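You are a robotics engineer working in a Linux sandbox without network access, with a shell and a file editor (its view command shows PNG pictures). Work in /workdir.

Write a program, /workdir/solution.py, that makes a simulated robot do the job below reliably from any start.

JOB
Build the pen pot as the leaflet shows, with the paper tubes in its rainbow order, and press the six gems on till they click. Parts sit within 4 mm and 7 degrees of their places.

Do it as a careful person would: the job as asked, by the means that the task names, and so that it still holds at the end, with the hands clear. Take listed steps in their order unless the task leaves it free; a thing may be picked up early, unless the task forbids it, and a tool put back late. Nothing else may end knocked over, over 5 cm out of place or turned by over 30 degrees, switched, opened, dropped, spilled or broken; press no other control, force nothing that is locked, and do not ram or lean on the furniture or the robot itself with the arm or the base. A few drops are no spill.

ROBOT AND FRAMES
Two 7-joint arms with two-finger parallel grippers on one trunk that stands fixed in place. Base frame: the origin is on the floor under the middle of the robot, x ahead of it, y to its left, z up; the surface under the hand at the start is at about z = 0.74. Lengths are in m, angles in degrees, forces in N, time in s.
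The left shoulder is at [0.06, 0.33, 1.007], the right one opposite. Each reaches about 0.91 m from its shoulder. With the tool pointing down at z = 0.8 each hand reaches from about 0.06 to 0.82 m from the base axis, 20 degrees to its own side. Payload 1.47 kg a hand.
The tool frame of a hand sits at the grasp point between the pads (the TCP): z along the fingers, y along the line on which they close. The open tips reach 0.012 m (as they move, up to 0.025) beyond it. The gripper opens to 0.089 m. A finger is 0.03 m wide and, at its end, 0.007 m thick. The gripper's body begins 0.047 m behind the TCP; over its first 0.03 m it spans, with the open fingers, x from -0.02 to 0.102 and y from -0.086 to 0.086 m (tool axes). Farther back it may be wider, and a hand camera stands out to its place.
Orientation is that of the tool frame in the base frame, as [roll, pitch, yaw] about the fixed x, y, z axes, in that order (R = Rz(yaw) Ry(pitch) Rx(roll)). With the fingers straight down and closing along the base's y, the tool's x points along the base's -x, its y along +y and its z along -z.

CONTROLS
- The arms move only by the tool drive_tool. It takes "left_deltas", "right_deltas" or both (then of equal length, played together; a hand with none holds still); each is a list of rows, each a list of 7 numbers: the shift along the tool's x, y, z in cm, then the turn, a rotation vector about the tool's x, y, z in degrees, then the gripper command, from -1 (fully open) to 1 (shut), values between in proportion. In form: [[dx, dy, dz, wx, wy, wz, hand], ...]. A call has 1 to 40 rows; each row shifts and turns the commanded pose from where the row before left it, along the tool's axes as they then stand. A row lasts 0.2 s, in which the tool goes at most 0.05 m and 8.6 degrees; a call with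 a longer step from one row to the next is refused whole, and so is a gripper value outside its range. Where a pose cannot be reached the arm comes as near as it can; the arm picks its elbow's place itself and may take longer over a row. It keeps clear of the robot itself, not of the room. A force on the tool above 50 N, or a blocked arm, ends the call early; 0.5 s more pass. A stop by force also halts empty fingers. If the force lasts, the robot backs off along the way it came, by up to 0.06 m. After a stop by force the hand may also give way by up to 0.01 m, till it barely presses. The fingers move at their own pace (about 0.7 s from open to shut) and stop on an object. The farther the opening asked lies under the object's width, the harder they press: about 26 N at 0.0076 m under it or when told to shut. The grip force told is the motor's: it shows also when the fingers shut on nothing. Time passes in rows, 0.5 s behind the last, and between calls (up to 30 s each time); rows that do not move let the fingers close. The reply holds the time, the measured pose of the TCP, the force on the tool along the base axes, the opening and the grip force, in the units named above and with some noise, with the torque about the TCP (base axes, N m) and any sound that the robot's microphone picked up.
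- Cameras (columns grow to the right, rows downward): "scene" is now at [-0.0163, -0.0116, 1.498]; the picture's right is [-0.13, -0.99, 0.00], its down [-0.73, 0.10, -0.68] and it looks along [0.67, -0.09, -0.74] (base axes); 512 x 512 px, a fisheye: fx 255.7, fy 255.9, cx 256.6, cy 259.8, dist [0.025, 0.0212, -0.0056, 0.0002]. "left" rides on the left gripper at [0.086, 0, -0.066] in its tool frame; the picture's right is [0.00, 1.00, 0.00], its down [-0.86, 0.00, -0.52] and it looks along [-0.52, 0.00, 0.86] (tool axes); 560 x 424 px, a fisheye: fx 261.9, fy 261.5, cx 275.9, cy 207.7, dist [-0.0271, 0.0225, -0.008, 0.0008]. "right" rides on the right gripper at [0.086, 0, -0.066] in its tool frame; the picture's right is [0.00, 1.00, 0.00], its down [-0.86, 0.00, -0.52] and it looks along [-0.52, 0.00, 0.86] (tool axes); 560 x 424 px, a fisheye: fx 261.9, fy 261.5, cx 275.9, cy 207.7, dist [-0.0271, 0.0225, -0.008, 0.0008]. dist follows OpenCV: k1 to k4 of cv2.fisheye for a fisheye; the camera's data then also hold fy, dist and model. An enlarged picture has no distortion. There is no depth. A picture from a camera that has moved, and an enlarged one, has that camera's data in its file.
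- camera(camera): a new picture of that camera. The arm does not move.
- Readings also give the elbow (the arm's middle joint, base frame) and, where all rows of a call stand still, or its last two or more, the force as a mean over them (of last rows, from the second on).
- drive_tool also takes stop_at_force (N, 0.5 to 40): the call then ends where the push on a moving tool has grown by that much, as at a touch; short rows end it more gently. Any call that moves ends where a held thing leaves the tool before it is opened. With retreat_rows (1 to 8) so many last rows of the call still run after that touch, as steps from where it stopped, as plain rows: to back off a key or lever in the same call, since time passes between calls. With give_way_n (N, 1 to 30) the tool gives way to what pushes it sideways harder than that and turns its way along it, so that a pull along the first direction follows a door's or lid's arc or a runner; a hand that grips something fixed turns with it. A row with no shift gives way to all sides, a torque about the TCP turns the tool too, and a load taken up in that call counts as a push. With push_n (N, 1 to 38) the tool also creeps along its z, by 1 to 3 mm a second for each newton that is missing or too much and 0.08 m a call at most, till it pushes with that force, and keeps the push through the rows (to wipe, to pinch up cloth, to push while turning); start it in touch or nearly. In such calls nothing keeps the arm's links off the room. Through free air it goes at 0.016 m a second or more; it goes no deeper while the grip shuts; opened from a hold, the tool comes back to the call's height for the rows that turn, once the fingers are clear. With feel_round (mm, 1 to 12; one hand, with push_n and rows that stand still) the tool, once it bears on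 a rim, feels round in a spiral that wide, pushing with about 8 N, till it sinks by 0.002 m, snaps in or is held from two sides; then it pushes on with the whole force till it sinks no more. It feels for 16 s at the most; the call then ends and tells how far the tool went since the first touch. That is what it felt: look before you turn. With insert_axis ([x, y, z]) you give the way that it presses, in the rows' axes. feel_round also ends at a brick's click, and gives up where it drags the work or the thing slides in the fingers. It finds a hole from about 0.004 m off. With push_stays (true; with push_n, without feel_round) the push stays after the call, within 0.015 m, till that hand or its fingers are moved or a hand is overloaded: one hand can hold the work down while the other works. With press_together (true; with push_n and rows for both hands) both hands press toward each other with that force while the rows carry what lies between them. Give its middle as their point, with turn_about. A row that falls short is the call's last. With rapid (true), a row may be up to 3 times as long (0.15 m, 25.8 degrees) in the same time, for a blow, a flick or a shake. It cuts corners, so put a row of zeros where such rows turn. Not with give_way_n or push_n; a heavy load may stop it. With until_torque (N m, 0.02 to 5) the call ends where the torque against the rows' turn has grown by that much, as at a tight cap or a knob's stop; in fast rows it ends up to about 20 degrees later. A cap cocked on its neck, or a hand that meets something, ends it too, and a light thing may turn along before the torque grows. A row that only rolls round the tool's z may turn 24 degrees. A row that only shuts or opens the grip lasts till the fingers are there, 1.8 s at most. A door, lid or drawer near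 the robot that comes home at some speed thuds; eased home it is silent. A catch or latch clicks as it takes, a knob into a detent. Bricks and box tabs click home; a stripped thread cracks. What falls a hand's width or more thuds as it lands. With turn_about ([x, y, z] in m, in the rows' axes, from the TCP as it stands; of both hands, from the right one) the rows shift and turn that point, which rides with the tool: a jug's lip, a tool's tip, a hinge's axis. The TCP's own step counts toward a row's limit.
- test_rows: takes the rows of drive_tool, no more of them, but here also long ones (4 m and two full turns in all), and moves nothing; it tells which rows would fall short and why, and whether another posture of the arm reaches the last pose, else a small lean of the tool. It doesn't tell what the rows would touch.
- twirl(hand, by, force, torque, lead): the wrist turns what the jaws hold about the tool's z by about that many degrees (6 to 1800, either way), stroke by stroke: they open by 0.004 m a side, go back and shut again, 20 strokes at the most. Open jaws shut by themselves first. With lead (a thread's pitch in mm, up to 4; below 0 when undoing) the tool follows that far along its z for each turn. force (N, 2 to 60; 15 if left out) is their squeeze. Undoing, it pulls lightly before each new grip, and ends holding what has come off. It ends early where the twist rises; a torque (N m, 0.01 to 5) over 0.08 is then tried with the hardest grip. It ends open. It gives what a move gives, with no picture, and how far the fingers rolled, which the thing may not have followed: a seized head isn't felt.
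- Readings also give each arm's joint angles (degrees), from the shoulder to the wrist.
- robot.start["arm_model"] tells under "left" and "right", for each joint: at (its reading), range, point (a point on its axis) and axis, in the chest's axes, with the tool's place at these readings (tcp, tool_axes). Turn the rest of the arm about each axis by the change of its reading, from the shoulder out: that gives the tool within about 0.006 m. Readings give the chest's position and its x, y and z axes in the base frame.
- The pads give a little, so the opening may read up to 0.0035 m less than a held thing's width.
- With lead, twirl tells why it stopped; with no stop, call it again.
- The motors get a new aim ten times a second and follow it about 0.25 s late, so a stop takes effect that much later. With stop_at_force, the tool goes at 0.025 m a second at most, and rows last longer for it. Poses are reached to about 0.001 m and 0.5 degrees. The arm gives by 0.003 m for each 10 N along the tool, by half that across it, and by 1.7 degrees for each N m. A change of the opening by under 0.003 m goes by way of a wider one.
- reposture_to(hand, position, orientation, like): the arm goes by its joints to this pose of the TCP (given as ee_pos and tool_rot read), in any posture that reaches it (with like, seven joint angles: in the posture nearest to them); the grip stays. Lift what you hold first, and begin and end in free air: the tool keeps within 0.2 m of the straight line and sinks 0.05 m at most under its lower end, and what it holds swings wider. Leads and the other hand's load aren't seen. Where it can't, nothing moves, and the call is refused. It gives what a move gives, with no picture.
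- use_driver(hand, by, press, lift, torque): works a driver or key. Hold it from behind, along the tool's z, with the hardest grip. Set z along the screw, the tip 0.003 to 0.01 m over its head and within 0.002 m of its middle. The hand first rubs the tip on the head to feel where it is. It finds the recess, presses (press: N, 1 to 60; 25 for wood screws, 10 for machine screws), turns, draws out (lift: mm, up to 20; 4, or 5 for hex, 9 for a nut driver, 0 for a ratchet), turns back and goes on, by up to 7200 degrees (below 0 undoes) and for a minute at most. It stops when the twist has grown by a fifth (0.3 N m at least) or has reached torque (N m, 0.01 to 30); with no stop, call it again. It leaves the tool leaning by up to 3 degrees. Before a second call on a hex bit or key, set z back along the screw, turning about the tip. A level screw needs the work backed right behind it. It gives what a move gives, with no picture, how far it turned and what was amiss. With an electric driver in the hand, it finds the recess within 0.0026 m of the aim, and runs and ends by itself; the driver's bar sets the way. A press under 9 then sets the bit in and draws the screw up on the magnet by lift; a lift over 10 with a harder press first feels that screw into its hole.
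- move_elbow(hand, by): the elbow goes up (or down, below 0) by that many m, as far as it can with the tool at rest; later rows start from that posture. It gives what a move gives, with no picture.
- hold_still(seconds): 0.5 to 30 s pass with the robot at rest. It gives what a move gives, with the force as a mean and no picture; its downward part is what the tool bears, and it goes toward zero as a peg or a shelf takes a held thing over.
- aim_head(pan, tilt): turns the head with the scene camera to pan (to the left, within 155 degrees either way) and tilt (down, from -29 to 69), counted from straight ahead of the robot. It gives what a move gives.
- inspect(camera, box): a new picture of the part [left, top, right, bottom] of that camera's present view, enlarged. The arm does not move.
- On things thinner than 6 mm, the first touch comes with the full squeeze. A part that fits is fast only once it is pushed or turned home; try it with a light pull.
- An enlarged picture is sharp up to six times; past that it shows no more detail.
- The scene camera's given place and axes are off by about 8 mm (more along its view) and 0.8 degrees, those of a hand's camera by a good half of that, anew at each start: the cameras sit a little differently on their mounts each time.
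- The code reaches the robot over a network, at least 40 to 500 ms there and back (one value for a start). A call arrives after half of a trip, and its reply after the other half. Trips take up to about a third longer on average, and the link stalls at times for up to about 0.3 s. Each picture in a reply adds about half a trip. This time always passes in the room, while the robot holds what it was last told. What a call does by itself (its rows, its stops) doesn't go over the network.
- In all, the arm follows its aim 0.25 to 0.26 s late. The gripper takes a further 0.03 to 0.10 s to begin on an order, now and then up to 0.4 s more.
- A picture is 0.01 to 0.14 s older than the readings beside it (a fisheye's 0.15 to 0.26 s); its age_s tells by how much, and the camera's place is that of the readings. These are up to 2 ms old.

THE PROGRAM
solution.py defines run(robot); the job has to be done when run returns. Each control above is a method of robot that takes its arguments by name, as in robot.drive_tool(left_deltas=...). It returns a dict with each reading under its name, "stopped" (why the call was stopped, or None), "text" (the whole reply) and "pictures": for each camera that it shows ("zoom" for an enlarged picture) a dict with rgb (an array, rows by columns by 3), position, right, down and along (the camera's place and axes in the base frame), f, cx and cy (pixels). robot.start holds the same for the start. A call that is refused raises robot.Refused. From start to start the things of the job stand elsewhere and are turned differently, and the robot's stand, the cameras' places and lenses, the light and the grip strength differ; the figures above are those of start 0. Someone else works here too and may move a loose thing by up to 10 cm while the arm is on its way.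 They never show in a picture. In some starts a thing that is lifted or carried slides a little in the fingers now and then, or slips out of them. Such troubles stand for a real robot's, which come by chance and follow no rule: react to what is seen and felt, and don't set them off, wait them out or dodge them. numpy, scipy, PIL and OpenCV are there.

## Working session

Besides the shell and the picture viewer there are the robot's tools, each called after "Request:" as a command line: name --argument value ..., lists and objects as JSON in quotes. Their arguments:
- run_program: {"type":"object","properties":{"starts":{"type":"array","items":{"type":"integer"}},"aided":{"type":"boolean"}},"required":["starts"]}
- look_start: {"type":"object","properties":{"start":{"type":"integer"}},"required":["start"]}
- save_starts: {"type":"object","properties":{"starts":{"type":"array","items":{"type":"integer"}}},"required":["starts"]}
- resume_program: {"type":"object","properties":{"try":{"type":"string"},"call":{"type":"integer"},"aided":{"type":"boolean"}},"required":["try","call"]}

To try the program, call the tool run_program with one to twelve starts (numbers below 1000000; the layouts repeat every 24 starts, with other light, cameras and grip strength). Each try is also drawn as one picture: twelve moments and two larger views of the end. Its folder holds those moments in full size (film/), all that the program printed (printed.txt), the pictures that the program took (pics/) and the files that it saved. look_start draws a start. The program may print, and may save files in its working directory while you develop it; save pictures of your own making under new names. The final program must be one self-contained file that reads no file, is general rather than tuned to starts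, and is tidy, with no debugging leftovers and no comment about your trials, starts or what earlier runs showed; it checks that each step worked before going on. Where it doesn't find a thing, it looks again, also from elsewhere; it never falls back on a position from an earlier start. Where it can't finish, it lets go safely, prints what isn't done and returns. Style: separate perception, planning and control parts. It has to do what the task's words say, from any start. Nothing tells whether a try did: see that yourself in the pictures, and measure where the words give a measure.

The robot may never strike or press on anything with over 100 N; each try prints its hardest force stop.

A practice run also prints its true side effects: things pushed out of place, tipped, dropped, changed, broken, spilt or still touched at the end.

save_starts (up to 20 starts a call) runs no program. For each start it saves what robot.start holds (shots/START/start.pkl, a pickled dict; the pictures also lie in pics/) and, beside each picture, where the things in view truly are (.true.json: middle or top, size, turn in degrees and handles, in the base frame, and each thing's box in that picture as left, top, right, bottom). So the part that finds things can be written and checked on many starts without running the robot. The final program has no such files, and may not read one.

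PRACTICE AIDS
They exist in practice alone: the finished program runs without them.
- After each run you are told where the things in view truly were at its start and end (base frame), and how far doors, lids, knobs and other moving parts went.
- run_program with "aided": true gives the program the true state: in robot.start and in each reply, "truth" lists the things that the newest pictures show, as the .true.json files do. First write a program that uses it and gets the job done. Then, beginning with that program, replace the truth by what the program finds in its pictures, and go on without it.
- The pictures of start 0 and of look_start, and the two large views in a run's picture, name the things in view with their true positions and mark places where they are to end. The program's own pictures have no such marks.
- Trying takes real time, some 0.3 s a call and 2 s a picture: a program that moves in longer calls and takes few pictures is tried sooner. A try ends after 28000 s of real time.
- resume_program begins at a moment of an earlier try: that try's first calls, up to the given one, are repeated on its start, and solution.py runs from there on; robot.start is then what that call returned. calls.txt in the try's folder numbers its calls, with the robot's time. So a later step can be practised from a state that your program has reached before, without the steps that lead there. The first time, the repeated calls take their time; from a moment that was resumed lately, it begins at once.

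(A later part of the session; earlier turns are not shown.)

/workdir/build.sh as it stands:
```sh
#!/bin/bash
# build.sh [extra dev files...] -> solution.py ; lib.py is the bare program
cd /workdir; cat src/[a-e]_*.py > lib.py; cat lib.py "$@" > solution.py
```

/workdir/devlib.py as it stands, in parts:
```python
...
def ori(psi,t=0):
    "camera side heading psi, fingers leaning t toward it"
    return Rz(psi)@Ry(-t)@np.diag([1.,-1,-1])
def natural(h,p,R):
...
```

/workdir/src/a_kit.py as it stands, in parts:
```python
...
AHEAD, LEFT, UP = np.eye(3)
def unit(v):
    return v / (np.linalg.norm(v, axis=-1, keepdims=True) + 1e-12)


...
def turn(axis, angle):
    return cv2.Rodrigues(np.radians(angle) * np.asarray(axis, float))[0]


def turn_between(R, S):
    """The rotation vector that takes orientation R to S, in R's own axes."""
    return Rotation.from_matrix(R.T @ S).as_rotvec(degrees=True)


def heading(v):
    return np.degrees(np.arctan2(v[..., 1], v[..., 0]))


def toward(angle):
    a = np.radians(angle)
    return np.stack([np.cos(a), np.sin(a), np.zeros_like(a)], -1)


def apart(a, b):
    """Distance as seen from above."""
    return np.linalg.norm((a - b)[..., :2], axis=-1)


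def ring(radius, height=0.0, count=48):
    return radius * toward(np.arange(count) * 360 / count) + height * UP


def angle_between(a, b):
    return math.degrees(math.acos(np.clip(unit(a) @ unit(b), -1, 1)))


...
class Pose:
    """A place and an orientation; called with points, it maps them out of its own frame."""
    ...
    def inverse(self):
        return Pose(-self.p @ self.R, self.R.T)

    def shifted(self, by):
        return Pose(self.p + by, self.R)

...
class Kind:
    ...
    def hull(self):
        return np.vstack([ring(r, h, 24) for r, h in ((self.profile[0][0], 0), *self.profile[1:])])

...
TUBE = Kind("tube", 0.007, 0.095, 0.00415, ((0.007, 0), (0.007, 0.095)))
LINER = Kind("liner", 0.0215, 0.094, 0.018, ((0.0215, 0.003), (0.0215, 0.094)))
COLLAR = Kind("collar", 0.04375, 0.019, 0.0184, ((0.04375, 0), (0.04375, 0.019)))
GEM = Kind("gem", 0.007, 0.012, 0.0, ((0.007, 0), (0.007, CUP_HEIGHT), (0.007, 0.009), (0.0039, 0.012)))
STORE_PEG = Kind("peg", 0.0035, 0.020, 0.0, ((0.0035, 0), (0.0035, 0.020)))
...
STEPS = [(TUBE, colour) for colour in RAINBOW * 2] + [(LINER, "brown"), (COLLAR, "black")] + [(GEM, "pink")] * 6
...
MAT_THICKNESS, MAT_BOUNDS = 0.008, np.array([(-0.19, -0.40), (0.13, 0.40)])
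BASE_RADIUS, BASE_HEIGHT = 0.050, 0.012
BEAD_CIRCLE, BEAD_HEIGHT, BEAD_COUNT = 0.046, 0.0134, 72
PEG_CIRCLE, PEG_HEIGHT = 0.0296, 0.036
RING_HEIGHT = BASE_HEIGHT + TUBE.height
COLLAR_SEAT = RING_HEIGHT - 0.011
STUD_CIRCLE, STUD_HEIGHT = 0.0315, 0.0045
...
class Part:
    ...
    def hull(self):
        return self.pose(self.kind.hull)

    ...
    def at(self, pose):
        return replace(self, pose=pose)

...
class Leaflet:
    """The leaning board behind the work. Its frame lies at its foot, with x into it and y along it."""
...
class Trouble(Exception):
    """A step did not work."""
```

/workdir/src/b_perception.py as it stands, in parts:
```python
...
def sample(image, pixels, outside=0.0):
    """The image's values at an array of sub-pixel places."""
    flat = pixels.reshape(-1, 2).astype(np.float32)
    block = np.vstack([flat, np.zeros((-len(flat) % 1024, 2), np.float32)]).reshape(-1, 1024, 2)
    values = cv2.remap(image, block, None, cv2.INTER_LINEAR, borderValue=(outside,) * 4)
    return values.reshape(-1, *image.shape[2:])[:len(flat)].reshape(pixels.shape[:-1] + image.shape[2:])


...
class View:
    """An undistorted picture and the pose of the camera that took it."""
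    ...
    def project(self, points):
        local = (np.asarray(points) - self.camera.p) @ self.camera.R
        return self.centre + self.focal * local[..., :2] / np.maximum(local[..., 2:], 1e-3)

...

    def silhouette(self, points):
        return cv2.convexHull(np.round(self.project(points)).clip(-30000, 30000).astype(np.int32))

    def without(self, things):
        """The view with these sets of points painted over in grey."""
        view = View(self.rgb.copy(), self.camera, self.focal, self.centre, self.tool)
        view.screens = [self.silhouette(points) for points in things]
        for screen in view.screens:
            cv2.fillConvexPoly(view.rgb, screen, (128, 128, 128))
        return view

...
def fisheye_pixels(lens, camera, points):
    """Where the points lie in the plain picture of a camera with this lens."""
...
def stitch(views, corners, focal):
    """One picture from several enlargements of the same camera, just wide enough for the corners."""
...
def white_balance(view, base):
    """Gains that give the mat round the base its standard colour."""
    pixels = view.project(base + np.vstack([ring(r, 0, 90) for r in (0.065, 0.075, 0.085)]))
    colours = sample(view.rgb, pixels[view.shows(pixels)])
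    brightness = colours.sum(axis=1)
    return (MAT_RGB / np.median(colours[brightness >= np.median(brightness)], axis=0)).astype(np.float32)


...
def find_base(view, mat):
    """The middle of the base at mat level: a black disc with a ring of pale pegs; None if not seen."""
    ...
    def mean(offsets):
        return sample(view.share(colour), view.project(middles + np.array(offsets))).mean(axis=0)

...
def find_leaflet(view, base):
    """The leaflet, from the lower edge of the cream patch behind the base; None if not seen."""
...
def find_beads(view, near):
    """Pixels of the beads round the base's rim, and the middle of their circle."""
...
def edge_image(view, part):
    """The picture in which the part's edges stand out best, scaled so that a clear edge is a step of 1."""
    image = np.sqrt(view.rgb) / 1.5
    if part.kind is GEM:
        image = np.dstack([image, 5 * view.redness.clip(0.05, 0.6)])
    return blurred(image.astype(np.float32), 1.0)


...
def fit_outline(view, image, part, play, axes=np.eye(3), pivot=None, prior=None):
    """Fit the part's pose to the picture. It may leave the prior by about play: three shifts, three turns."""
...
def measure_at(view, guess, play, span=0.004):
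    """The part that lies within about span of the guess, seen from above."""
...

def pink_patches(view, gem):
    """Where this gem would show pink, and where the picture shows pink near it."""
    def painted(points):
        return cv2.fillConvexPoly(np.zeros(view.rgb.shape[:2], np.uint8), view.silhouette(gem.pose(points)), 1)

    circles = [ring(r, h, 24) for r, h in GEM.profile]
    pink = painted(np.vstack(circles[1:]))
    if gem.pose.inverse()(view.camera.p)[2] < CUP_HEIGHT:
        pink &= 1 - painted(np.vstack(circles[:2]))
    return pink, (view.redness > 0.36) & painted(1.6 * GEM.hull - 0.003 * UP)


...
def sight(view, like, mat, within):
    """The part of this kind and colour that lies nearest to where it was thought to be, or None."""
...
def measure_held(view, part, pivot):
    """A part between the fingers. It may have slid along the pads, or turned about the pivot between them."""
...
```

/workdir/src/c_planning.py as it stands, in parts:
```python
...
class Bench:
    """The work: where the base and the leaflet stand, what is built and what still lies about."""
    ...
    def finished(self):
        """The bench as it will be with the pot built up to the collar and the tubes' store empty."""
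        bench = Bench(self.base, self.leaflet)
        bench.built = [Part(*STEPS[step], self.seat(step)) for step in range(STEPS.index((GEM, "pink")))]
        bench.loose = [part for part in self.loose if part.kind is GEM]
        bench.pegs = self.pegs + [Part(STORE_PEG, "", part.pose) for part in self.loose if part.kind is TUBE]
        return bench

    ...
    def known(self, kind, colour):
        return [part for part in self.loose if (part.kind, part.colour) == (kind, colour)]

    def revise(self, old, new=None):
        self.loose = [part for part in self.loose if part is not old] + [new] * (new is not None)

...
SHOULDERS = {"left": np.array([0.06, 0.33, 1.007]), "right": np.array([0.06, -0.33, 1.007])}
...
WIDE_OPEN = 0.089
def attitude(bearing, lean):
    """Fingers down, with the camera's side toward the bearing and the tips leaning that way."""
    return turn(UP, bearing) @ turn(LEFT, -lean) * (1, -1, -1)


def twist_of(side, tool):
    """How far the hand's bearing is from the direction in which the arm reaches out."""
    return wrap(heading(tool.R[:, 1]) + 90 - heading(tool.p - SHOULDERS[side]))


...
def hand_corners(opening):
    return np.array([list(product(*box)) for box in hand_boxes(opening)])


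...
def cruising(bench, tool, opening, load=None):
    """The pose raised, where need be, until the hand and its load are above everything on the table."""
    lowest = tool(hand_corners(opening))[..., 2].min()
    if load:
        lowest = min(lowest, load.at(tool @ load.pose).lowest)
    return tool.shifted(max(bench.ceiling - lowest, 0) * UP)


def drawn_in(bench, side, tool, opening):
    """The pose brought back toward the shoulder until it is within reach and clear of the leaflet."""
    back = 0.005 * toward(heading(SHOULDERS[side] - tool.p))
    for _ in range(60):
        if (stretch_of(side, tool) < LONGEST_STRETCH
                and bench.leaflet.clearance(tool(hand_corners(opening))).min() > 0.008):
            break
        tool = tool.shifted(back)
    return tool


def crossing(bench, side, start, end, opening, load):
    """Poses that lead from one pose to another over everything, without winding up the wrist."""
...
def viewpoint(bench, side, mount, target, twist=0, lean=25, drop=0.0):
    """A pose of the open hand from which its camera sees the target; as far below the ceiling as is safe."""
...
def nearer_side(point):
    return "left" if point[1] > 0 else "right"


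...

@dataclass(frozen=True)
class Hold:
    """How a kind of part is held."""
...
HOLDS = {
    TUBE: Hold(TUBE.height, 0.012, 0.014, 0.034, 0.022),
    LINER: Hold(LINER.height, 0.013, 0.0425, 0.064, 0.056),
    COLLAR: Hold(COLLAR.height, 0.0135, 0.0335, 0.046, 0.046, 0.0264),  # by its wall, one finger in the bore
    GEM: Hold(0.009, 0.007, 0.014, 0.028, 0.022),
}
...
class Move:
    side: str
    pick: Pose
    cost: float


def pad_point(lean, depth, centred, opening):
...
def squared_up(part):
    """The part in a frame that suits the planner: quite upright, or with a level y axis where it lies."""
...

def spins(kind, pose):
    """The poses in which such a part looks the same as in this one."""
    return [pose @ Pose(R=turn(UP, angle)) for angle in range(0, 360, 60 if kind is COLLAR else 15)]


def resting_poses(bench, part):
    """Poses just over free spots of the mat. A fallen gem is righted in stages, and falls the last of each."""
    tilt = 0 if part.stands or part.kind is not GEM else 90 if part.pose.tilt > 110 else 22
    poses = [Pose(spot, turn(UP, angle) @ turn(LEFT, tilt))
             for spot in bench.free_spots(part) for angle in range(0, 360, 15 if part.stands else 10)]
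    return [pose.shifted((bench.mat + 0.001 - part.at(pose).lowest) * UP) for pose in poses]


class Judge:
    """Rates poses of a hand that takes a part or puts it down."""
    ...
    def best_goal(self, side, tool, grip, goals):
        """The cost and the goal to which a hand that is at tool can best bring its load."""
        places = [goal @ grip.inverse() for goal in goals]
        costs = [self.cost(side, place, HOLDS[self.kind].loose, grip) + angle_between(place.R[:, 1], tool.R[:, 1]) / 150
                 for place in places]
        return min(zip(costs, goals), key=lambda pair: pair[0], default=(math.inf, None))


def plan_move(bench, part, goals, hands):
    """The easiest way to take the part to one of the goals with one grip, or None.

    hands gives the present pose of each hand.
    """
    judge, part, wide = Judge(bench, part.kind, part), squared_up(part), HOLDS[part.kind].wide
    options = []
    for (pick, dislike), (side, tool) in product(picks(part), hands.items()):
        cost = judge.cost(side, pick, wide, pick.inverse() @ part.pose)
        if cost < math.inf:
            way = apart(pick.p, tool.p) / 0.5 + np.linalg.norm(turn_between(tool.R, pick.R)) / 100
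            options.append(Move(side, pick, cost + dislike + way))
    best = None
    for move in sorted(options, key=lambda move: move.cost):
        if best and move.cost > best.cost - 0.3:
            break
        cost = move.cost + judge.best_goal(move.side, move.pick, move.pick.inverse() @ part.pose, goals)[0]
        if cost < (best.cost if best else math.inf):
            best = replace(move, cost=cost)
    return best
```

View /workdir/v/b.png

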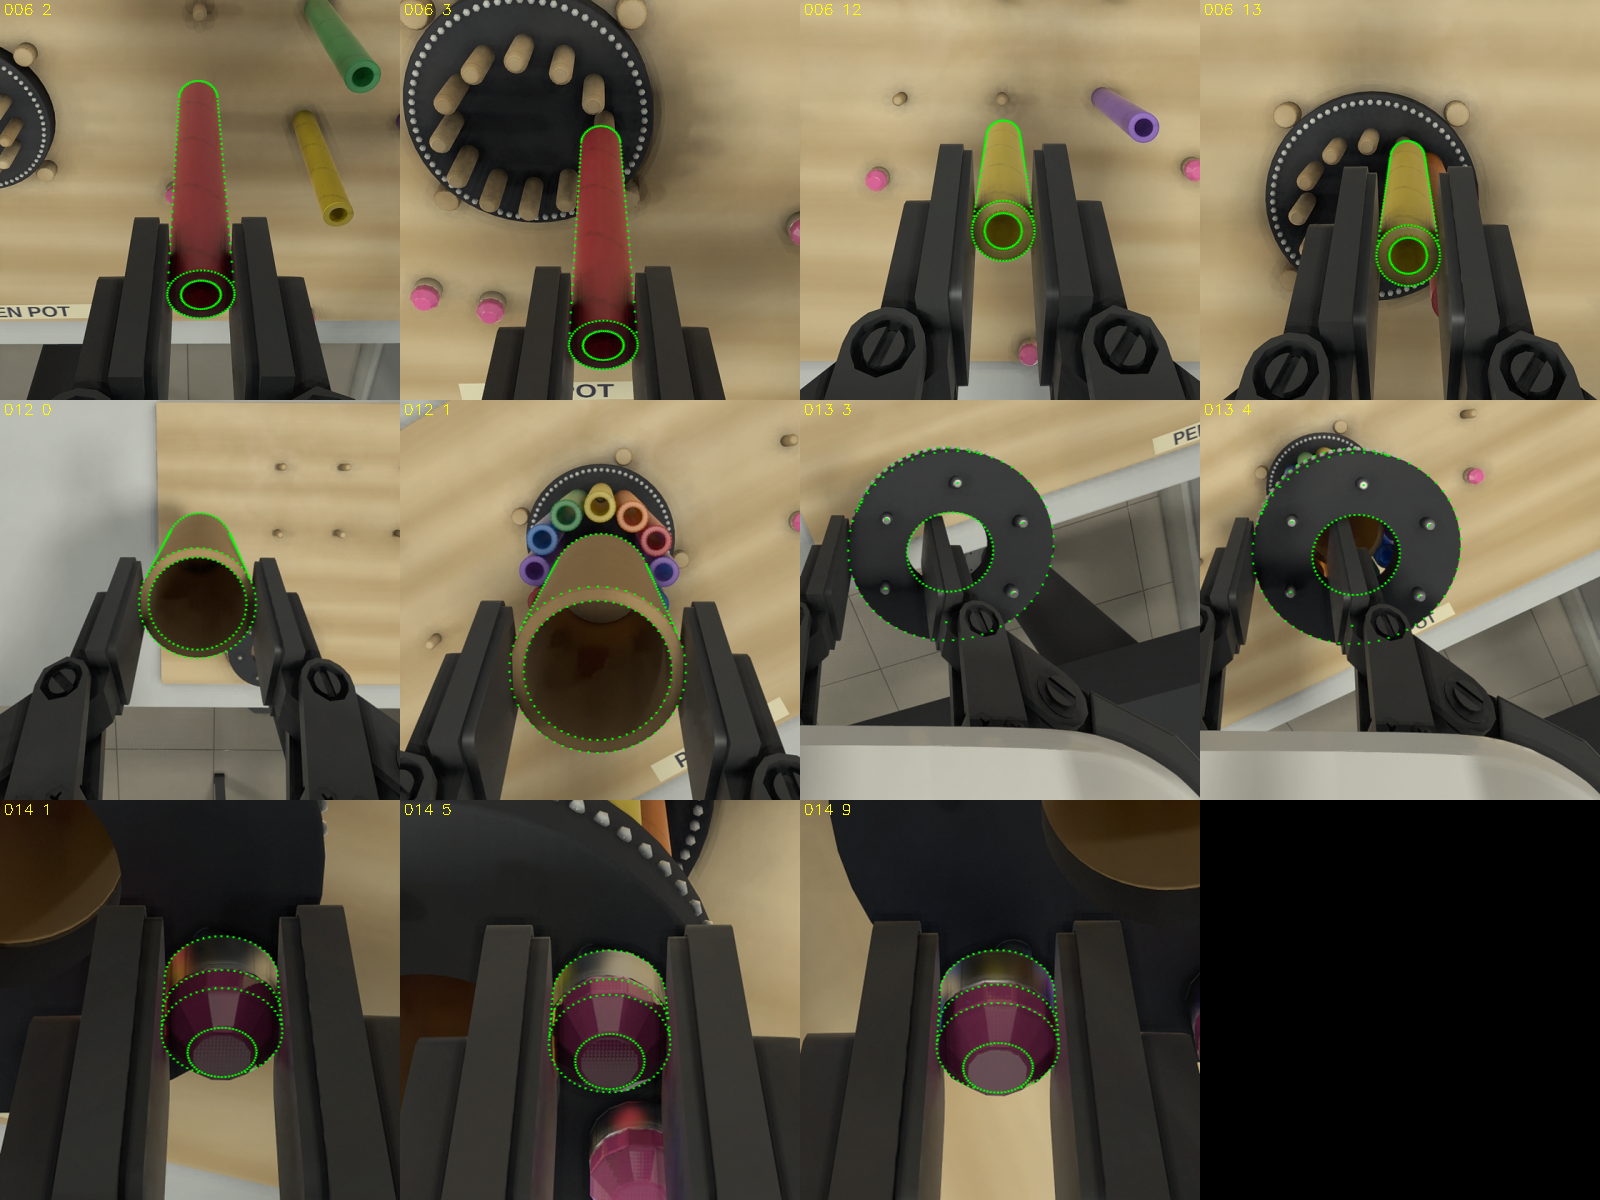

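```bash
cd /workdir && cat > src/d_control.py <<'E'

# ======================================================================================================
# Control
# ======================================================================================================

CAMERA_MOUNT = Pose((0.0863, 0, -0.0664), np.array([[0, 1, 0], [-0.8563, 0, -0.5165], [-0.5165, 0, 0.8563]]).T)
PARKING = {"left": Pose((0.26, 0.45, 1.1), attitude(-15, 20)), "right": Pose((0.26, -0.45, 1.1), attitude(15, 20))}
PARKED_JOINTS = {"left": PJL, "right": PJR}
TABLE_HEIGHT = 0.74


class Rig:
    """The robot's controls, with the newest readings."""

    def __init__(self, robot):
        self.robot, self.readings = robot, dict(robot.start)

    def call(self, control, **arguments):
        try:
            reply = getattr(self.robot, control)(**arguments)
        except self.robot.Refused as refusal:
            raise Trouble(f"{control} was refused: {refusal}") from refusal
        self.readings.update(reply)
        return reply

    def enlarge(self, name, lens, camera, points):
        """An enlarged picture that takes in the points, as far as the camera sees them."""
        size = np.array(lens["rgb"].shape[1::-1])
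        pixels = fisheye_pixels(lens, camera, points).clip(0, size)
        half = np.clip(np.ptp(pixels, axis=0).max() / 2, size[0] / 12, size[1] / 2)
        middle = np.clip((pixels.min(axis=0) + pixels.max(axis=0)) / 2, half, size - half)
        box = [int(edge) for edge in (*(middle - half), *(middle + half))]
        return self.call("inspect", camera=name, box=box)["pictures"]["zoom"]


def camera_of(picture):
    return Pose(picture["position"], np.column_stack([picture["right"], picture["down"], picture["along"]]))


class Head:
    def __init__(self, rig):
        self.rig = rig

    def look(self, pan=0, tilt=52):
        """The table before the robot in one sharp picture of standard brightness."""
        self.rig.call("aim_head", pan=pan, tilt=tilt)
        plain = self.rig.call("camera", camera="scene")["pictures"]["scene"]
        strips = Pose(R=turn(UP, pan))([[(x, y + side, TABLE_HEIGHT) for x in (0.28, 0.95) for side in (-0.22, 0.22)]
                                        for y in (-0.4, 0, 0.4)])
        pictures = [self.rig.enlarge("scene", plain, camera_of(plain), strip) for strip in strips]
        tiles = [View(p["rgb"].astype(np.float32), camera_of(p), p["f"], (p["cx"], p["cy"])) for p in pictures]
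        view = stitch(tiles, np.vstack([*strips, *(strips + 0.06 * UP)]), 1000)
        return view.tinted(150 / np.median(view.rgb[..., 1][view.rgb[..., 1] > 0]))


class Arm:
    """An arm with its hand and camera. The load is the part that it holds, posed in the tool's frame."""

    def __init__(self, rig, side):
        self.rig, self.side = rig, side
        self.lens, self.mount, self.gains = rig.robot.start["pictures"][side], CAMERA_MOUNT, 1.0
        self.aim, self.asked, self.load, self.parked = self.pose, WIDE_OPEN, None, False

    @property
    def pose(self):
        R = Rotation.from_euler("xyz", self.rig.readings[self.side + "_tool_rot"], degrees=True).as_matrix()
        return Pose(self.rig.readings[self.side + "_ee_pos"], R)

    @property
    def opening(self):
        return round(self.rig.readings[self.side + "_opening"], 3)

    @property
    def held(self):
        return self.load.at(self.pose @ self.load.pose)

    @property
    def fingers(self):
        """The pieces of the hand that show in its own camera."""
        return list(self.pose(hand_corners(self.opening)[:7]))

    def look(self, points):
        picture = self.rig.enlarge(self.side, self.lens, self.pose @ self.mount, points)
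        rgb = picture["rgb"].astype(np.float32)
        return View(rgb, self.pose @ self.mount, picture["f"], (picture["cx"], picture["cy"]), self.pose).tinted(self.gains)

    def rows_to(self, target, pace):
        spin = turn_between(self.aim.R, target.R)
        count = math.ceil(max(np.linalg.norm(target.p - self.aim.p) / pace, np.linalg.norm(spin) / 8.4, 1))
        shifts = [(target.p - self.aim.p) / count @ self.aim.R @ turn(spin, i / count) for i in range(count)]
        self.aim = target
        return [[*map(float, 100 * shift), *map(float, spin / count), 1 - 2 * self.asked / WIDE_OPEN] for shift in shifts]

    def follow(self, poses, pace=0.045, rest=2, **options):
        """Drive through the poses, at most pace a row, and rest. Returns the last reply."""
        rows = [row for pose in [*poses] + [poses[-1]] * rest for row in self.rows_to(pose, pace)]
        self.parked = False
        for first in range(0, len(rows), 40):
            reply = self.rig.call("drive_tool", **{self.side + "_deltas": rows[first:first + 40]}, **options)
            if reply["stopped"]:
                break
        # The arm's own aim cannot be read: the one kept here leans toward where the arm is found to be.
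        lag, twist = self.pose.p - self.aim.p, turn_between(self.aim.R, self.pose.R)
        astray = np.linalg.norm(lag) > 0.006 or np.linalg.norm(twist) > 3
        share = 1.0 if reply["stopped"] or astray else 0.5
        self.aim = Pose(self.aim.p + share * lag, self.aim.R @ turn(twist, share))
        if self.load and self.asked == 0 and self.opening < HOLDS[self.load.kind].width / 2:
            lost, self.load = self.load, None
            raise Trouble(f"the {lost} slipped out of the fingers")
        if "stop_at_force" not in options and (reply["stopped"] or astray):
            raise Trouble(f"the {self.side} arm did not get through: {reply['stopped'] or 'it fell short'}")
        return reply

    def travel(self, bench, target, opening=None):
        """Go up, across and down; the fingers take the new opening on the way."""
        widest = max(self.opening, opening or 0)
        start, end = (cruising(bench, pose, widest, self.load) for pose in (self.aim, target))
        rising = [start, start] * bool(start.p[2] > self.aim.p[2] + 0.002)
        if rising and opening and opening != self.asked:
            self.follow(rising, rest=0)
            rising = []
        self.asked = opening or self.asked
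        sinking = [end, target] * bool(end.p[2] > target.p[2] + 0.002)
        self.follow(rising + crossing(bench, self.side, start, end, widest, self.load) + sinking)

    def bring(self, goal, pace=0.03, **options):
        """Move straight until the load has this pose."""
        return self.follow([goal @ self.load.pose.inverse()], pace, **options)

    def line_up(self, goal, pace=0.03, within=0.0005):
        """Bring the load there, and again while the readings put its foot off to the side."""
        for _ in range(4):
            self.bring(goal, pace)
            if apart(self.held.pose.p, goal.p) < within:
                break

    def grip(self, opening):
        self.asked = opening
        self.follow([self.aim], rest=1)

    def rise(self, by):
        self.follow([self.aim.shifted(by * UP)])

    def park(self, bench=None):
        """Take the hand out of the way of the other and of the head's view."""
        if self.parked:
            return
        if bench:
            self.follow([cruising(bench, self.aim, self.opening, self.load)], rest=0)
            self.follow([drawn_in(bench, self.side, self.aim.shifted(0.06 * UP), self.opening)], rest=0)
        target = PARKING[self.side]
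        self.rig.call("reposture_to", hand=self.side, position=target.p.tolist(), like=PARKED_JOINTS[self.side],
                      orientation=Rotation.from_matrix(target.R).as_euler("xyz", degrees=True).tolist())
        self.aim, self.parked = self.pose, True
E
python - <<'E'
from devlib import *
s=open('/workdir/src/d_control.py').read()
for n,h,k in(('PJL','left',1),('PJR','right',-1)):
    q,d=natural(h,np.array([.26,k*.45,1.1]),ori(-15*k,20)); print(q,d); s=s.replace(n,str([int(round(x)) for x in q]))
open('/workdir/src/d_control.py','w').write(s)
s=open('/workdir/src/b_perception.py').read()
s=s.replace('''    def silhouette(self, points):''','''    def tinted(self, gains):
        return View(self.rgb * np.float32(gains), self.camera, self.focal, self.centre, self.tool)

    def silhouette(self, points):''')
s=s.replace('''        view = View(self.rgb.copy(), self.camera, self.focal, self.centre, self.tool)
''','''        view = self.tinted(1)
''')
open('/workdir/src/b_perception.py','w').write(s)
s=open('/workdir/src/c_planning.py').read()
s=s.replace("GEM: Hold(0.009, 0.007, 0.014, 0.028, 0.022)","GEM: Hold(0.009, 0.007, 0.014, 0.028, 0.020)")
s=s.replace('''    pick: Pose
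    cost: float
''','''    pick: Pose
    goals: list
    cost: float
''').replace("Move(side, pick, cost + dislike + way)","Move(side, pick, goals, cost + dislike + way)")
s=s.replace('''def resting_poses(bench, part):''','''def release_poses(bench, step):
    """Where the part of this step is let go. Tubes and the liner slide the last bit, which fingers cannot."""
    kind = STEPS[step][0]
    return spins(kind, bench.seat(step).shifted(SLIDE * (kind in (TUBE, LINER)) * UP))


def resting_poses(bench, part):''')
s=s.replace('''@dataclass
class Move:''','''SLIDE = 0.0165


@dataclass
class Move:''').replace("}\n\n\nSLIDE","}\nSLIDE")
open('/workdir/src/c_planning.py','w').write(s)
E
cat > src/e_job.py <<'E'

# ======================================================================================================
# The job
# ======================================================================================================

CALIBRATION_VIEWS = ((-70, 15, 0.0), (0, 45, 0.0), (0, 25, 0.08), (70, 15, 0.06), (0, 5, 0.06))  # twist, lean, drop
NUDGES = np.vstack([np.zeros((2, 3)), ring(1.0, 0, 6)[[0, 3, 1, 4, 2, 5]]])


def surroundings(part, margin):
    return part.middle + (part.hull - part.middle) + margin * unit(part.hull - part.middle)


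class Builder:
    def __init__(self, robot):
        self.rig = Rig(robot)
        self.head = Head(self.rig)
        self.arms = {side: Arm(self.rig, side) for side in SHOULDERS}
        self.bench = None

    def use(self, side):
        """This arm, with the other out of its way."""
        for arm in self.arms.values():
            if arm.side != side:
                arm.park(self.bench)
        return self.arms.get(side)

    # ------------------------------------------- Looking ----------------------------------------------

    def overview(self):
        """The head's picture of the table in standard colours, and where it shows the base."""
        self.use(None)
        for pan, tilt in ((0, 52), (20, 47), (-20, 47), (0, 58)):
            view = self.head.look(pan, tilt)
            base = find_base(view, TABLE_HEIGHT + MAT_THICKNESS)
            if base is not None:
                return view.tinted(white_balance(view, base)), base
        raise Trouble("the base is nowhere to be seen")

    def set_up(self):
        """Find everything with the head; then measure the base, and with it the errors of all cameras."""
        view, base = self.overview()
        leaflet = find_leaflet(view, base) or Leaflet(Pose(base + 0.135 * AHEAD), 0.3)
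        self.bench = Bench(Pose(base), leaflet)
        self.bench.notice(view)
        shots = [shot for side in ("left", "right") for shot in self.bead_pictures(self.use(side))]
        mounts, self.bench.base, misfit = calibrate(shots, dict.fromkeys(self.arms, CAMERA_MOUNT), self.bench.base.p)
        if misfit > 0.0004:
            raise Trouble("the pictures of the base do not agree")
        for side, arm in self.arms.items():
            arm.mount = mounts[side]
            arm.gains = np.median([white_balance(v, self.bench.base.p) for s, v, _ in shots if s == side], axis=0)
        self.head_error = self.bench.base.p - base
        view.camera = view.camera.shifted(self.head_error)
        self.bench.leaflet.foot = leaflet.foot.shifted(self.head_error)
        self.bench.loose = []
        self.bench.notice(view)

    def bead_pictures(self, arm):
        bench, shots, middle = self.bench, [], self.bench.base.p
        for twist, lean, drop in CALIBRATION_VIEWS:
            arm.travel(bench, viewpoint(bench, arm.side, arm.mount, middle, twist, lean, drop), WIDE_OPEN)
            view = arm.look(middle + ring(0.068 if shots else 0.085))
            pixels, centre = find_beads(view, middle)
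            if len(pixels) > BEAD_COUNT / 3:
                shots.append((arm.side, view, pixels))
                middle = centre
        if len(shots) < 3:
            raise Trouble(f"the {arm.side} hand's camera does not show the base well")
        return shots

    def survey(self):
        self.use(None)
        view = self.head.look()
        view.camera = view.camera.shifted(self.head_error)
        self.bench.notice(view.tinted(white_balance(view, self.bench.base.p)))

    def glance(self, arm, place):
        self.bench.notice(arm.look(place + ring(0.14)), arm.fingers)

    def locate(self, kind, colour):
        """The loose parts of this kind. Where none is known, the head looks again, and then the hands."""
        bench = self.bench
        if not bench.known(kind, colour):
            self.survey()
        places = [bench.base((x, y, 0)) for y in (-0.38, -0.13, 0.13, 0.38) for x in (-0.15, 0.08)[::int(np.sign(y))]]
        for place in places + places:
            if bench.known(kind, colour):
                break
            arm = self.use(nearer_side(place))
            arm.travel(bench, viewpoint(bench, arm.side, arm.mount, place), WIDE_OPEN)
            self.glance(arm, place)
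            if place is places[-1]:
                bench.blanks = []
        if not bench.known(kind, colour):
            raise Trouble(f"no {Part(kind, colour, Pose())} is to be found")
        return sorted(bench.known(kind, colour), key=lambda part: (part.score < 0.3 or not part.stands, part.middle[1]))

    # ---------------------------------------- Taking and leaving --------------------------------------

    def plan(self, part, goals):
        """A move to one of the goals or, where one grip won't do, to a spot from which it will."""
        hands = {side: arm.aim for side, arm in self.arms.items()}
        move = (part.stands and plan_move(self.bench, part, goals, hands)
                or plan_move(self.bench, part, resting_poses(self.bench, part), hands))
        if not move:
            self.bench.revise(part)
            raise Trouble(f"there is no room to take the {part}")
        return move

    def approach(self, part, goals):
        """Come over the part until a close look agrees with the plan. Returns the part and the move."""
        bench, wide = self.bench, HOLDS[part.kind].wide
        move = self.plan(part, goals)
        arm = self.use(move.side)
        arm.travel(bench, cruising(bench, move.pick, wide), wide)
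        self.glance(arm, part.pose.p)
        for _ in range(4):
            part = min(bench.known(part.kind, part.colour) or [part], key=lambda other: apart(other.middle, part.middle))
            move = self.plan(part, goals)
            arm = self.use(move.side)
            arm.travel(bench, hovering(move.pick, wide, part), wide)
            seen = sight(arm.look(surroundings(part, 0.016)), part, bench.mat, 0.025)
            bench.revise(part, seen)
            if not seen:
                bench.blanks.append(part)
                raise Trouble(f"the {part} is not where it was seen")
            before, after = squared_up(part), squared_up(seen)
            if apart(before.middle, after.middle) < 0.005 and angle_between(before.pose.axis, after.pose.axis) < 5:
                return seen, replace(move, pick=following(move.pick, before, after))
        raise Trouble(f"the {part} does not stay put")

    def fetch(self, part, goals):
        """Take the part. Returns the arm and the goals that it can be brought to."""
        part, move = self.approach(part, goals)
        arm, hold = self.arms[move.side], HOLDS[part.kind]
        over = move.pick.shifted((arm.aim.p[2] - move.pick.p[2]) * UP)
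        if arm.follow([over, move.pick], 0.005, stop_at_force=6)["stopped"]:
            raise Trouble(f"the fingers met something on their way to the {part}")
        grip = gripped(arm.pose, part)
        arm.grip(0)
        self.bench.revise(part)
        if abs(arm.opening - hold.width) > 0.0035:
            arm.grip(hold.wide)
            raise Trouble(f"the fingers did not close on the {part} as they should")
        arm.load = part.at(grip)
        if part.kind is TUBE and part.stands:
            self.bench.pegs.append(Part(STORE_PEG, "", part.pose))
        return arm, move.goals

    def check_load(self, arm):
        """Measure how the load sits in the fingers."""
        held = arm.held
        view = arm.look(surroundings(held, 0.012))
        seen = measure_held(view, held, held.pose((0, 0, HOLDS[held.kind].level - 0.004)))
        if seen.score > 0.45:
            arm.load = seen.at(view.tool.inverse() @ seen.pose)

    def carry(self, arm, goals, aside=np.zeros(3)):
        """Bring the load over the handiest of the goals, or this much beside it, and return that goal."""
        judge = Judge(self.bench, arm.load.kind, None)
        for _ in range(3):
            grip = arm.load.pose
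            cost, goal = judge.best_goal(arm.side, arm.aim, grip, goals)
            if cost == math.inf:
                break
            arm.travel(self.bench, cruising(self.bench, goal.shifted(aside) @ grip.inverse(), arm.opening, arm.load))
            self.check_load(arm)
            if np.abs(arm.load.hull - arm.load.at(grip).hull).max() < 0.003:
                return goal
        raise Trouble(f"the {arm.load} sits badly in the fingers")

    def let_go(self, arm):
        """Open the fingers and lift them off. Returns the part as it was held."""
        part, arm.load = arm.held, None
        arm.grip(HOLDS[part.kind].loose)
        arm.rise(0.04)
        return part

    def set_down(self, arm, goals):
        goal = self.carry(arm, goals)
        arm.bring(goal.shifted(0.012 * UP))
        arm.bring(goal.shifted(-0.002 * UP), 0.002, stop_at_force=3)
        part = self.let_go(arm)
        seen = sight(arm.look(surroundings(part, 0.03)), part, self.bench.mat, 0.05)
        self.bench.revise(None, seen)

    # ------------------------------------------- Building ---------------------------------------------

    def lower(self, arm, goal, rise, force, nudge):
        """Lower the load from this far over the goal, trying a little to each side while it is held up."""
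        for way in NUDGES:
            aim = goal.shifted(nudge * way)
            arm.line_up(aim.shifted(rise * UP), 0.004)
            arm.bring(aim.shifted(-0.001 * UP), 0.005, stop_at_force=force)
            if arm.held.pose.p[2] < goal.p[2] + 0.0025:
                return
            arm.rise(goal.p[2] + rise - arm.held.pose.p[2])
            self.check_load(arm)
        raise Trouble(f"the {arm.load} will not go down")

    def confirm(self, arm, part, play):
        """Check that the part which was just let go sits where it belongs, and count it as built."""
        seat = self.bench.seat(len(self.bench.built))
        expected = part.at(seat)
        view = arm.look(surroundings(expected, 0.01))
        seen = measure_at(view, expected, play, 0.003)
        if seen.score < 0.35 or np.linalg.norm(seen.top - expected.top) > 0.004 or not shows_colour(view, seen):
            raise Trouble(f"the {part} is not in its place")
        self.bench.built.append(seen)

    def fit_tube(self, arm, goals):
        """Come in from outside the ring, so as not to land on a neighbour, and go down on the peg."""
        outward = 0.013 * toward(heading(goals[0].p - self.bench.base.p))
        rise = PEG_HEIGHT - BASE_HEIGHT - SLIDE + 0.005
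        goal = self.carry(arm, goals, outward)
        arm.bring(goal.shifted(outward + rise * UP))
        self.lower(arm, goal, rise, 4, 0.0015)
        self.confirm(arm, self.let_go(arm), [0.001, 0.001, 0.001, 1.5, 1.5, 0])

    def fit_liner(self, arm, goals):
        goal = self.carry(arm, goals)
        self.lower(arm, goal, TUBE.height - SLIDE + 0.006, 6, 0.0015)
        self.confirm(arm, self.let_go(arm), [0.001, 0.001, 0.001, 1, 1, 0])

    def fit_collar(self, arm, goals):
        goal = self.carry(arm, goals)
        self.lower(arm, goal, RING_HEIGHT - COLLAR_SEAT + 0.005, 8, 0.0015)
        self.confirm(arm, self.let_go(arm), [0.002, 0.002, 0.001, 1, 1, 3])

    def check_collar(self, arm):
        """The collar has some play on the tubes, so it is measured anew for each gem."""
        collar = self.bench.collar
        view = arm.look(surroundings(collar, 0.006))
        seen = fit_outline(view, edge_image(view, collar), collar, [0.002, 0.002, 0.0003, 0.3, 0.3, 1.5])
        if seen.score > 0.35:
            collar.pose = seen.pose

    def fit_gem(self, arm, goals):
        step = len(self.bench.built)
        goal = self.carry(arm, goals, 0.034 * UP)
        for way in NUDGES:
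            self.check_collar(arm)
            aim = Pose(self.bench.seat(step).p + 0.0012 * way, goal.R)
            arm.bring(aim.shifted(0.012 * UP))
            arm.line_up(aim.shifted((STUD_HEIGHT + 0.0015) * UP), 0.003, 0.0004)
            reply = arm.bring(aim.shifted(-0.004 * UP), 0.001, stop_at_force=10)
            if "snap" in reply["text"]:
                self.confirm(arm, self.let_go(arm), [0.001, 0.001, 0.0005, 1, 1, 0])
                return
            arm.rise(0.03)
            self.check_load(arm)
        raise Trouble("the gem will not click on")

    def clear_site(self):
        """Move aside the gems that the pot, once it stands, would keep the hands from."""
        for _ in range(len(self.bench.known(GEM, "pink"))):
            later = self.bench.finished()
            goals = release_poses(later, len(later.built))
            near = [gem for gem in later.loose if apart(gem.middle, later.base.p) < 0.13]
            moves = [plan_move(later, gem, goals, PARKING) for gem in near]
            hemmed_in = [gem for gem, move in zip(near, moves) if not move or move.cost > 6]
            if not hemmed_in:
                return
            self.set_down(*self.fetch(hemmed_in[0], []))

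    def next_step(self):
        step = len(self.bench.built)
        if step == 0:
            self.clear_site()
        kind, colour = STEPS[step]
        goals = release_poses(self.bench, step)
        arm, reachable = self.fetch(self.locate(kind, colour)[0], goals)
        fit = {TUBE: self.fit_tube, LINER: self.fit_liner, COLLAR: self.fit_collar, GEM: self.fit_gem}[kind]
        (fit if reachable is goals else self.set_down)(arm, reachable)

    def recover(self):
        """Empty the hands and look at the table afresh."""
        for arm in self.arms.values():
            if arm.load:
                self.set_down(arm, resting_poses(self.bench, arm.held.at(Pose(arm.held.pose.p))))
        self.survey()

    def build(self):
        self.set_up()
        tries = 0
        while self.bench.steps_left and tries < 8:
            done = len(self.bench.built)
            try:
                self.next_step()
            except Trouble as trouble:
                print(f"{trouble}; trying again")
                self.recover()
            tries = 0 if len(self.bench.built) > done else tries + 1


def run(robot):
    builder = Builder(robot)
    try:
        builder.build()
    except Trouble as trouble:
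        print(trouble)
    builder.use(None)
    left = builder.bench.steps_left if builder.bench else STEPS
    if left:
        print("Not done: " + ", ".join(str(Part(kind, colour, Pose())) for kind, colour in left))
    else:
        print("The pen pot is built.")
E
python - <<'E'
s=open('/workdir/src/c_planning.py').read()
s=s.replace('''def drawn_in(bench''','''def hovering(tool, opening, part):
    """The pose raised until the fingertips are a little above the part."""
    return tool.shifted((part.hull[:, 2].max() + 0.022 - tool(hand_corners(opening))[..., 2].min()) * UP)


def drawn_in(bench''')
s=s.replace('''def spins(kind, pose):''','''def following(pick, before, after):
    """The pick pose for a part that proves to lie a little differently."""
    held = (0, 0, HOLDS[after.kind].level)
    hinge = np.cross(before.pose.axis, after.pose.axis)
    swing = turn(unit(hinge), angle_between(before.pose.axis, after.pose.axis))
    return Pose(after.pose(held) + swing @ (pick.p - before.pose(held)), swing @ pick.R)


def gripped(tool, part):
    """The part's pose in the tool's frame once the fingers have drawn it into their middle."""
    grip = tool.inverse() @ squared_up(part).pose
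    hold, square = HOLDS[part.kind], unit(grip.axis * (1, 0, 1))
    R = turn(unit(np.cross(grip.axis, square)), angle_between(grip.axis, square)) @ grip.R
    held = grip((0, 0, hold.level))
    held[1] = math.copysign(hold.aside, held[1])
    return Pose(held - hold.level * square, R)


def spins(kind, pose):''')
open('/workdir/src/c_planning.py','w').write(s)
s=open('/workdir/src/b_perception.py').read()
s=s.replace('''def pink_patches(view, gem):''','''def shows_colour(view, part):
    """Whether the part's top has its colour in the picture."""
    kind = part.kind
    face = ring((kind.radius + kind.bore) / 2, kind.height, 24)
    return sample(view.share(part.colour), view.project(part.pose(face))).mean() > 0.25


def pink_patches(view, gem):''')
open('/workdir/src/b_perception.py','w').write(s)
E
cat > dev.py <<'E'


# ---- development hooks (not part of the final program) ----
import pickle, time, traceback, sys
np.set_printoptions(precision=1, suppress=True, linewidth=200)
VIEWS, STATE = [], {}
def _t(): return f"[{STATE['b'].rig.readings['clock']:6.1f} #{STATE['n']}]"
def _tell(p):
    if not isinstance(p, Part): return str(p)
    return f"{p} foot{p.pose.p*1000} top{p.top*1000} tilt {p.pose.tilt:.1f} yaw {heading(p.pose.R[:,0]):.1f} sc {p.score:.2f}"
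_call = Rig.call
def call(self, control, **a):
    STATE['n'] = STATE.get('n', 0) + 1
    r = _call(self, control, **a)
    extra = [l for l in r['text'].split('\n') if l.startswith('heard')] + ([r['stopped'][:110]] if r['stopped'] else [])
    if extra: print(_t(), '   >>', extra)
    return r
Rig.call = call
def _keep(view, tag, **k):
    VIEWS.append(dict(n=STATE['n'], tag=tag, jpg=cv2.imencode('.png', (view.rgb/1.5).clip(0,255).astype(np.uint8))[1], camera=(view.camera.p, view.camera.R), f=view.focal, c=view.centre,
                      tool=view.tool and (view.tool.p, view.tool.R), **{a: [(p.kind.name, p.colour, p.pose.p, p.pose.R, p.score) for p in v if p] for a, v in k.items()}))
DEPTH = [0]
def _wrap(name, pick):
    f = globals()[name]
    def g(view, *a, **k):
        DEPTH[0] += 1
        try: r = f(view, *a, **k)
        finally: DEPTH[0] -= 1
        if not DEPTH[0]:
            like = a[pick]; _keep(view, name, like=[like], got=[r])
            print(_t(), f'  v{len(VIEWS)-1}', name, _tell(r), '' if r is None else f'd_top{(r.top-like.top)*1000} d_foot{(r.pose.p-like.pose.p)*1000}')
        return r
    globals()[name] = g
for _n, _i in (('sight', 0), ('measure_held', 0), ('measure_at', 0), ('fit_outline', 1)): _wrap(_n, _i)
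_notice = Bench.notice
def notice(self, view, screens=()):
    old = list(self.loose); _notice(self, view, screens); _keep(view, 'notice', like=old, got=self.loose)
    new = [p for p in self.loose if not any(q.kind is p.kind and q.colour == p.colour and apart(p.middle, q.middle) < .008 and p.stands == q.stands for q in old)]
    gone = [p for p in old if not any(q.kind is p.kind and q.colour == p.colour and apart(p.middle, q.middle) < .008 and p.stands == q.stands for q in self.loose)]
    sh = lambda L: ' '.join(f"{p}{p.middle[:2]*1000}{'' if p.stands else 'L'}:{p.score:.2f}" for p in L)
    print(_t(), f'  v{len(VIEWS)-1} notice', len(self.loose), ('NEW ' + sh(new) if new and old else ''), ('GONE ' + sh(gone) if gone else ''))
Bench.notice = notice
_cal = calibrate
def calibrate(shots, mounts, base):
    m, b, e = _cal(shots, mounts, base)
    print(_t(), 'calib', [len(s[2]) for s in shots], 'base', b.p*1000, f'{heading(b.R[:,0]):.2f} misfit {e*1000:.2f}', [((m[h].p-CAMERA_MOUNT.p)*1000, turn_between(CAMERA_MOUNT.R, m[h].R)*10) for h in m])
    for s in shots: _keep(s[1], 'beads')
    return m, b, e
calibrate.__name__ = 'calibrate'
_fetch = Builder.fetch
def fetch(self, part, goals):
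    print(_t(), 'STEP', len(self.bench.built), _tell(part))
    arm, g = _fetch(self, part, goals)
    print(_t(), '  took', arm.side, f'twist {twist_of(arm.side, arm.pose):.0f} lean {np.degrees(np.arcsin(arm.pose.R[2,0])):.0f} open {self.rig.readings[arm.side+"_opening"]}', 'direct' if g is goals else 'ASIDE')
    return arm, g
Builder.fetch = fetch
_bring = Arm.bring
def bring(self, goal, pace=0.03, **o):
    before = (self.held.pose.p-goal.p)*1000
    r = _bring(self, goal, pace, **o)
    if o: print(_t(), '  guarded from', before, 'to', (self.held.pose.p-goal.p)*1000, 'F', r[self.side+'_wrist_force'], f'twist {twist_of(self.side, self.pose):.0f}')
    return r
Arm.bring = bring
_init = Builder.__init__
def init(self, robot):
    STATE['b'] = self; _init(self, robot)
Builder.__init__ = init
_run = run
def run(robot):
    try: _run(robot)
    except Exception: traceback.print_exc(file=sys.stdout)
    finally: pickle.dump(VIEWS, open('views.pkl', 'wb')); print(_t(), 'end')
E
./build.sh dev.py && python -c "import solution" && python test_plan.py 2
```

```text
[-18.41216802 -62.29496357 -15.07480239 142.82783001   0.
  83.57012596 -42.31780708] 0.3280925419979492
[-18.41216802 -62.29496357 -15.07480239 142.82783001   0.
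  83.57012596 -42.31780708] 0.3280925419979492
2 [645. -55. 748.] t:r2/12>-8(1.0) t:r9/12>-8(0.4) t:r15/12>-8(0.6) t:r3/12>-9(0.3) t:r8/12>-10(0.5) t:r15/12>-12(0.7) t:l2/12>16(1.2) t:l6/12>17(0.6) t:l-5/12>19(0.6) t:l0/12>20(0.5) t:l8/12>6(0.5) t:l-19/12>6(1.1) l:l12/12>3(0.8) c:r-16/-0>-28(1.9) g:r4/6>-23(1.0) g:r-21/12>-8(0.8) g:r-5/12>50(1.7) g:r-75/30>-58(4.5) g:r-23/6>2(1.2) g:r-14/6>-25(4.6) time [0.4 1. ]
```

```bash
cd /workdir && python - <<'E'
import re
s=open('src/d_control.py').read()
s=re.sub(r'PARKED_JOINTS = .*','PARKED_JOINTS = [-18, -62, -15, 143, 0, 84, -42]  # the arms\' joints count as mirror images',s).replace('PARKED_JOINTS[self.side]','PARKED_JOINTS')
open('src/d_control.py','w').write(s)
E
./build.sh dev.py
```

```text
(no output)
```

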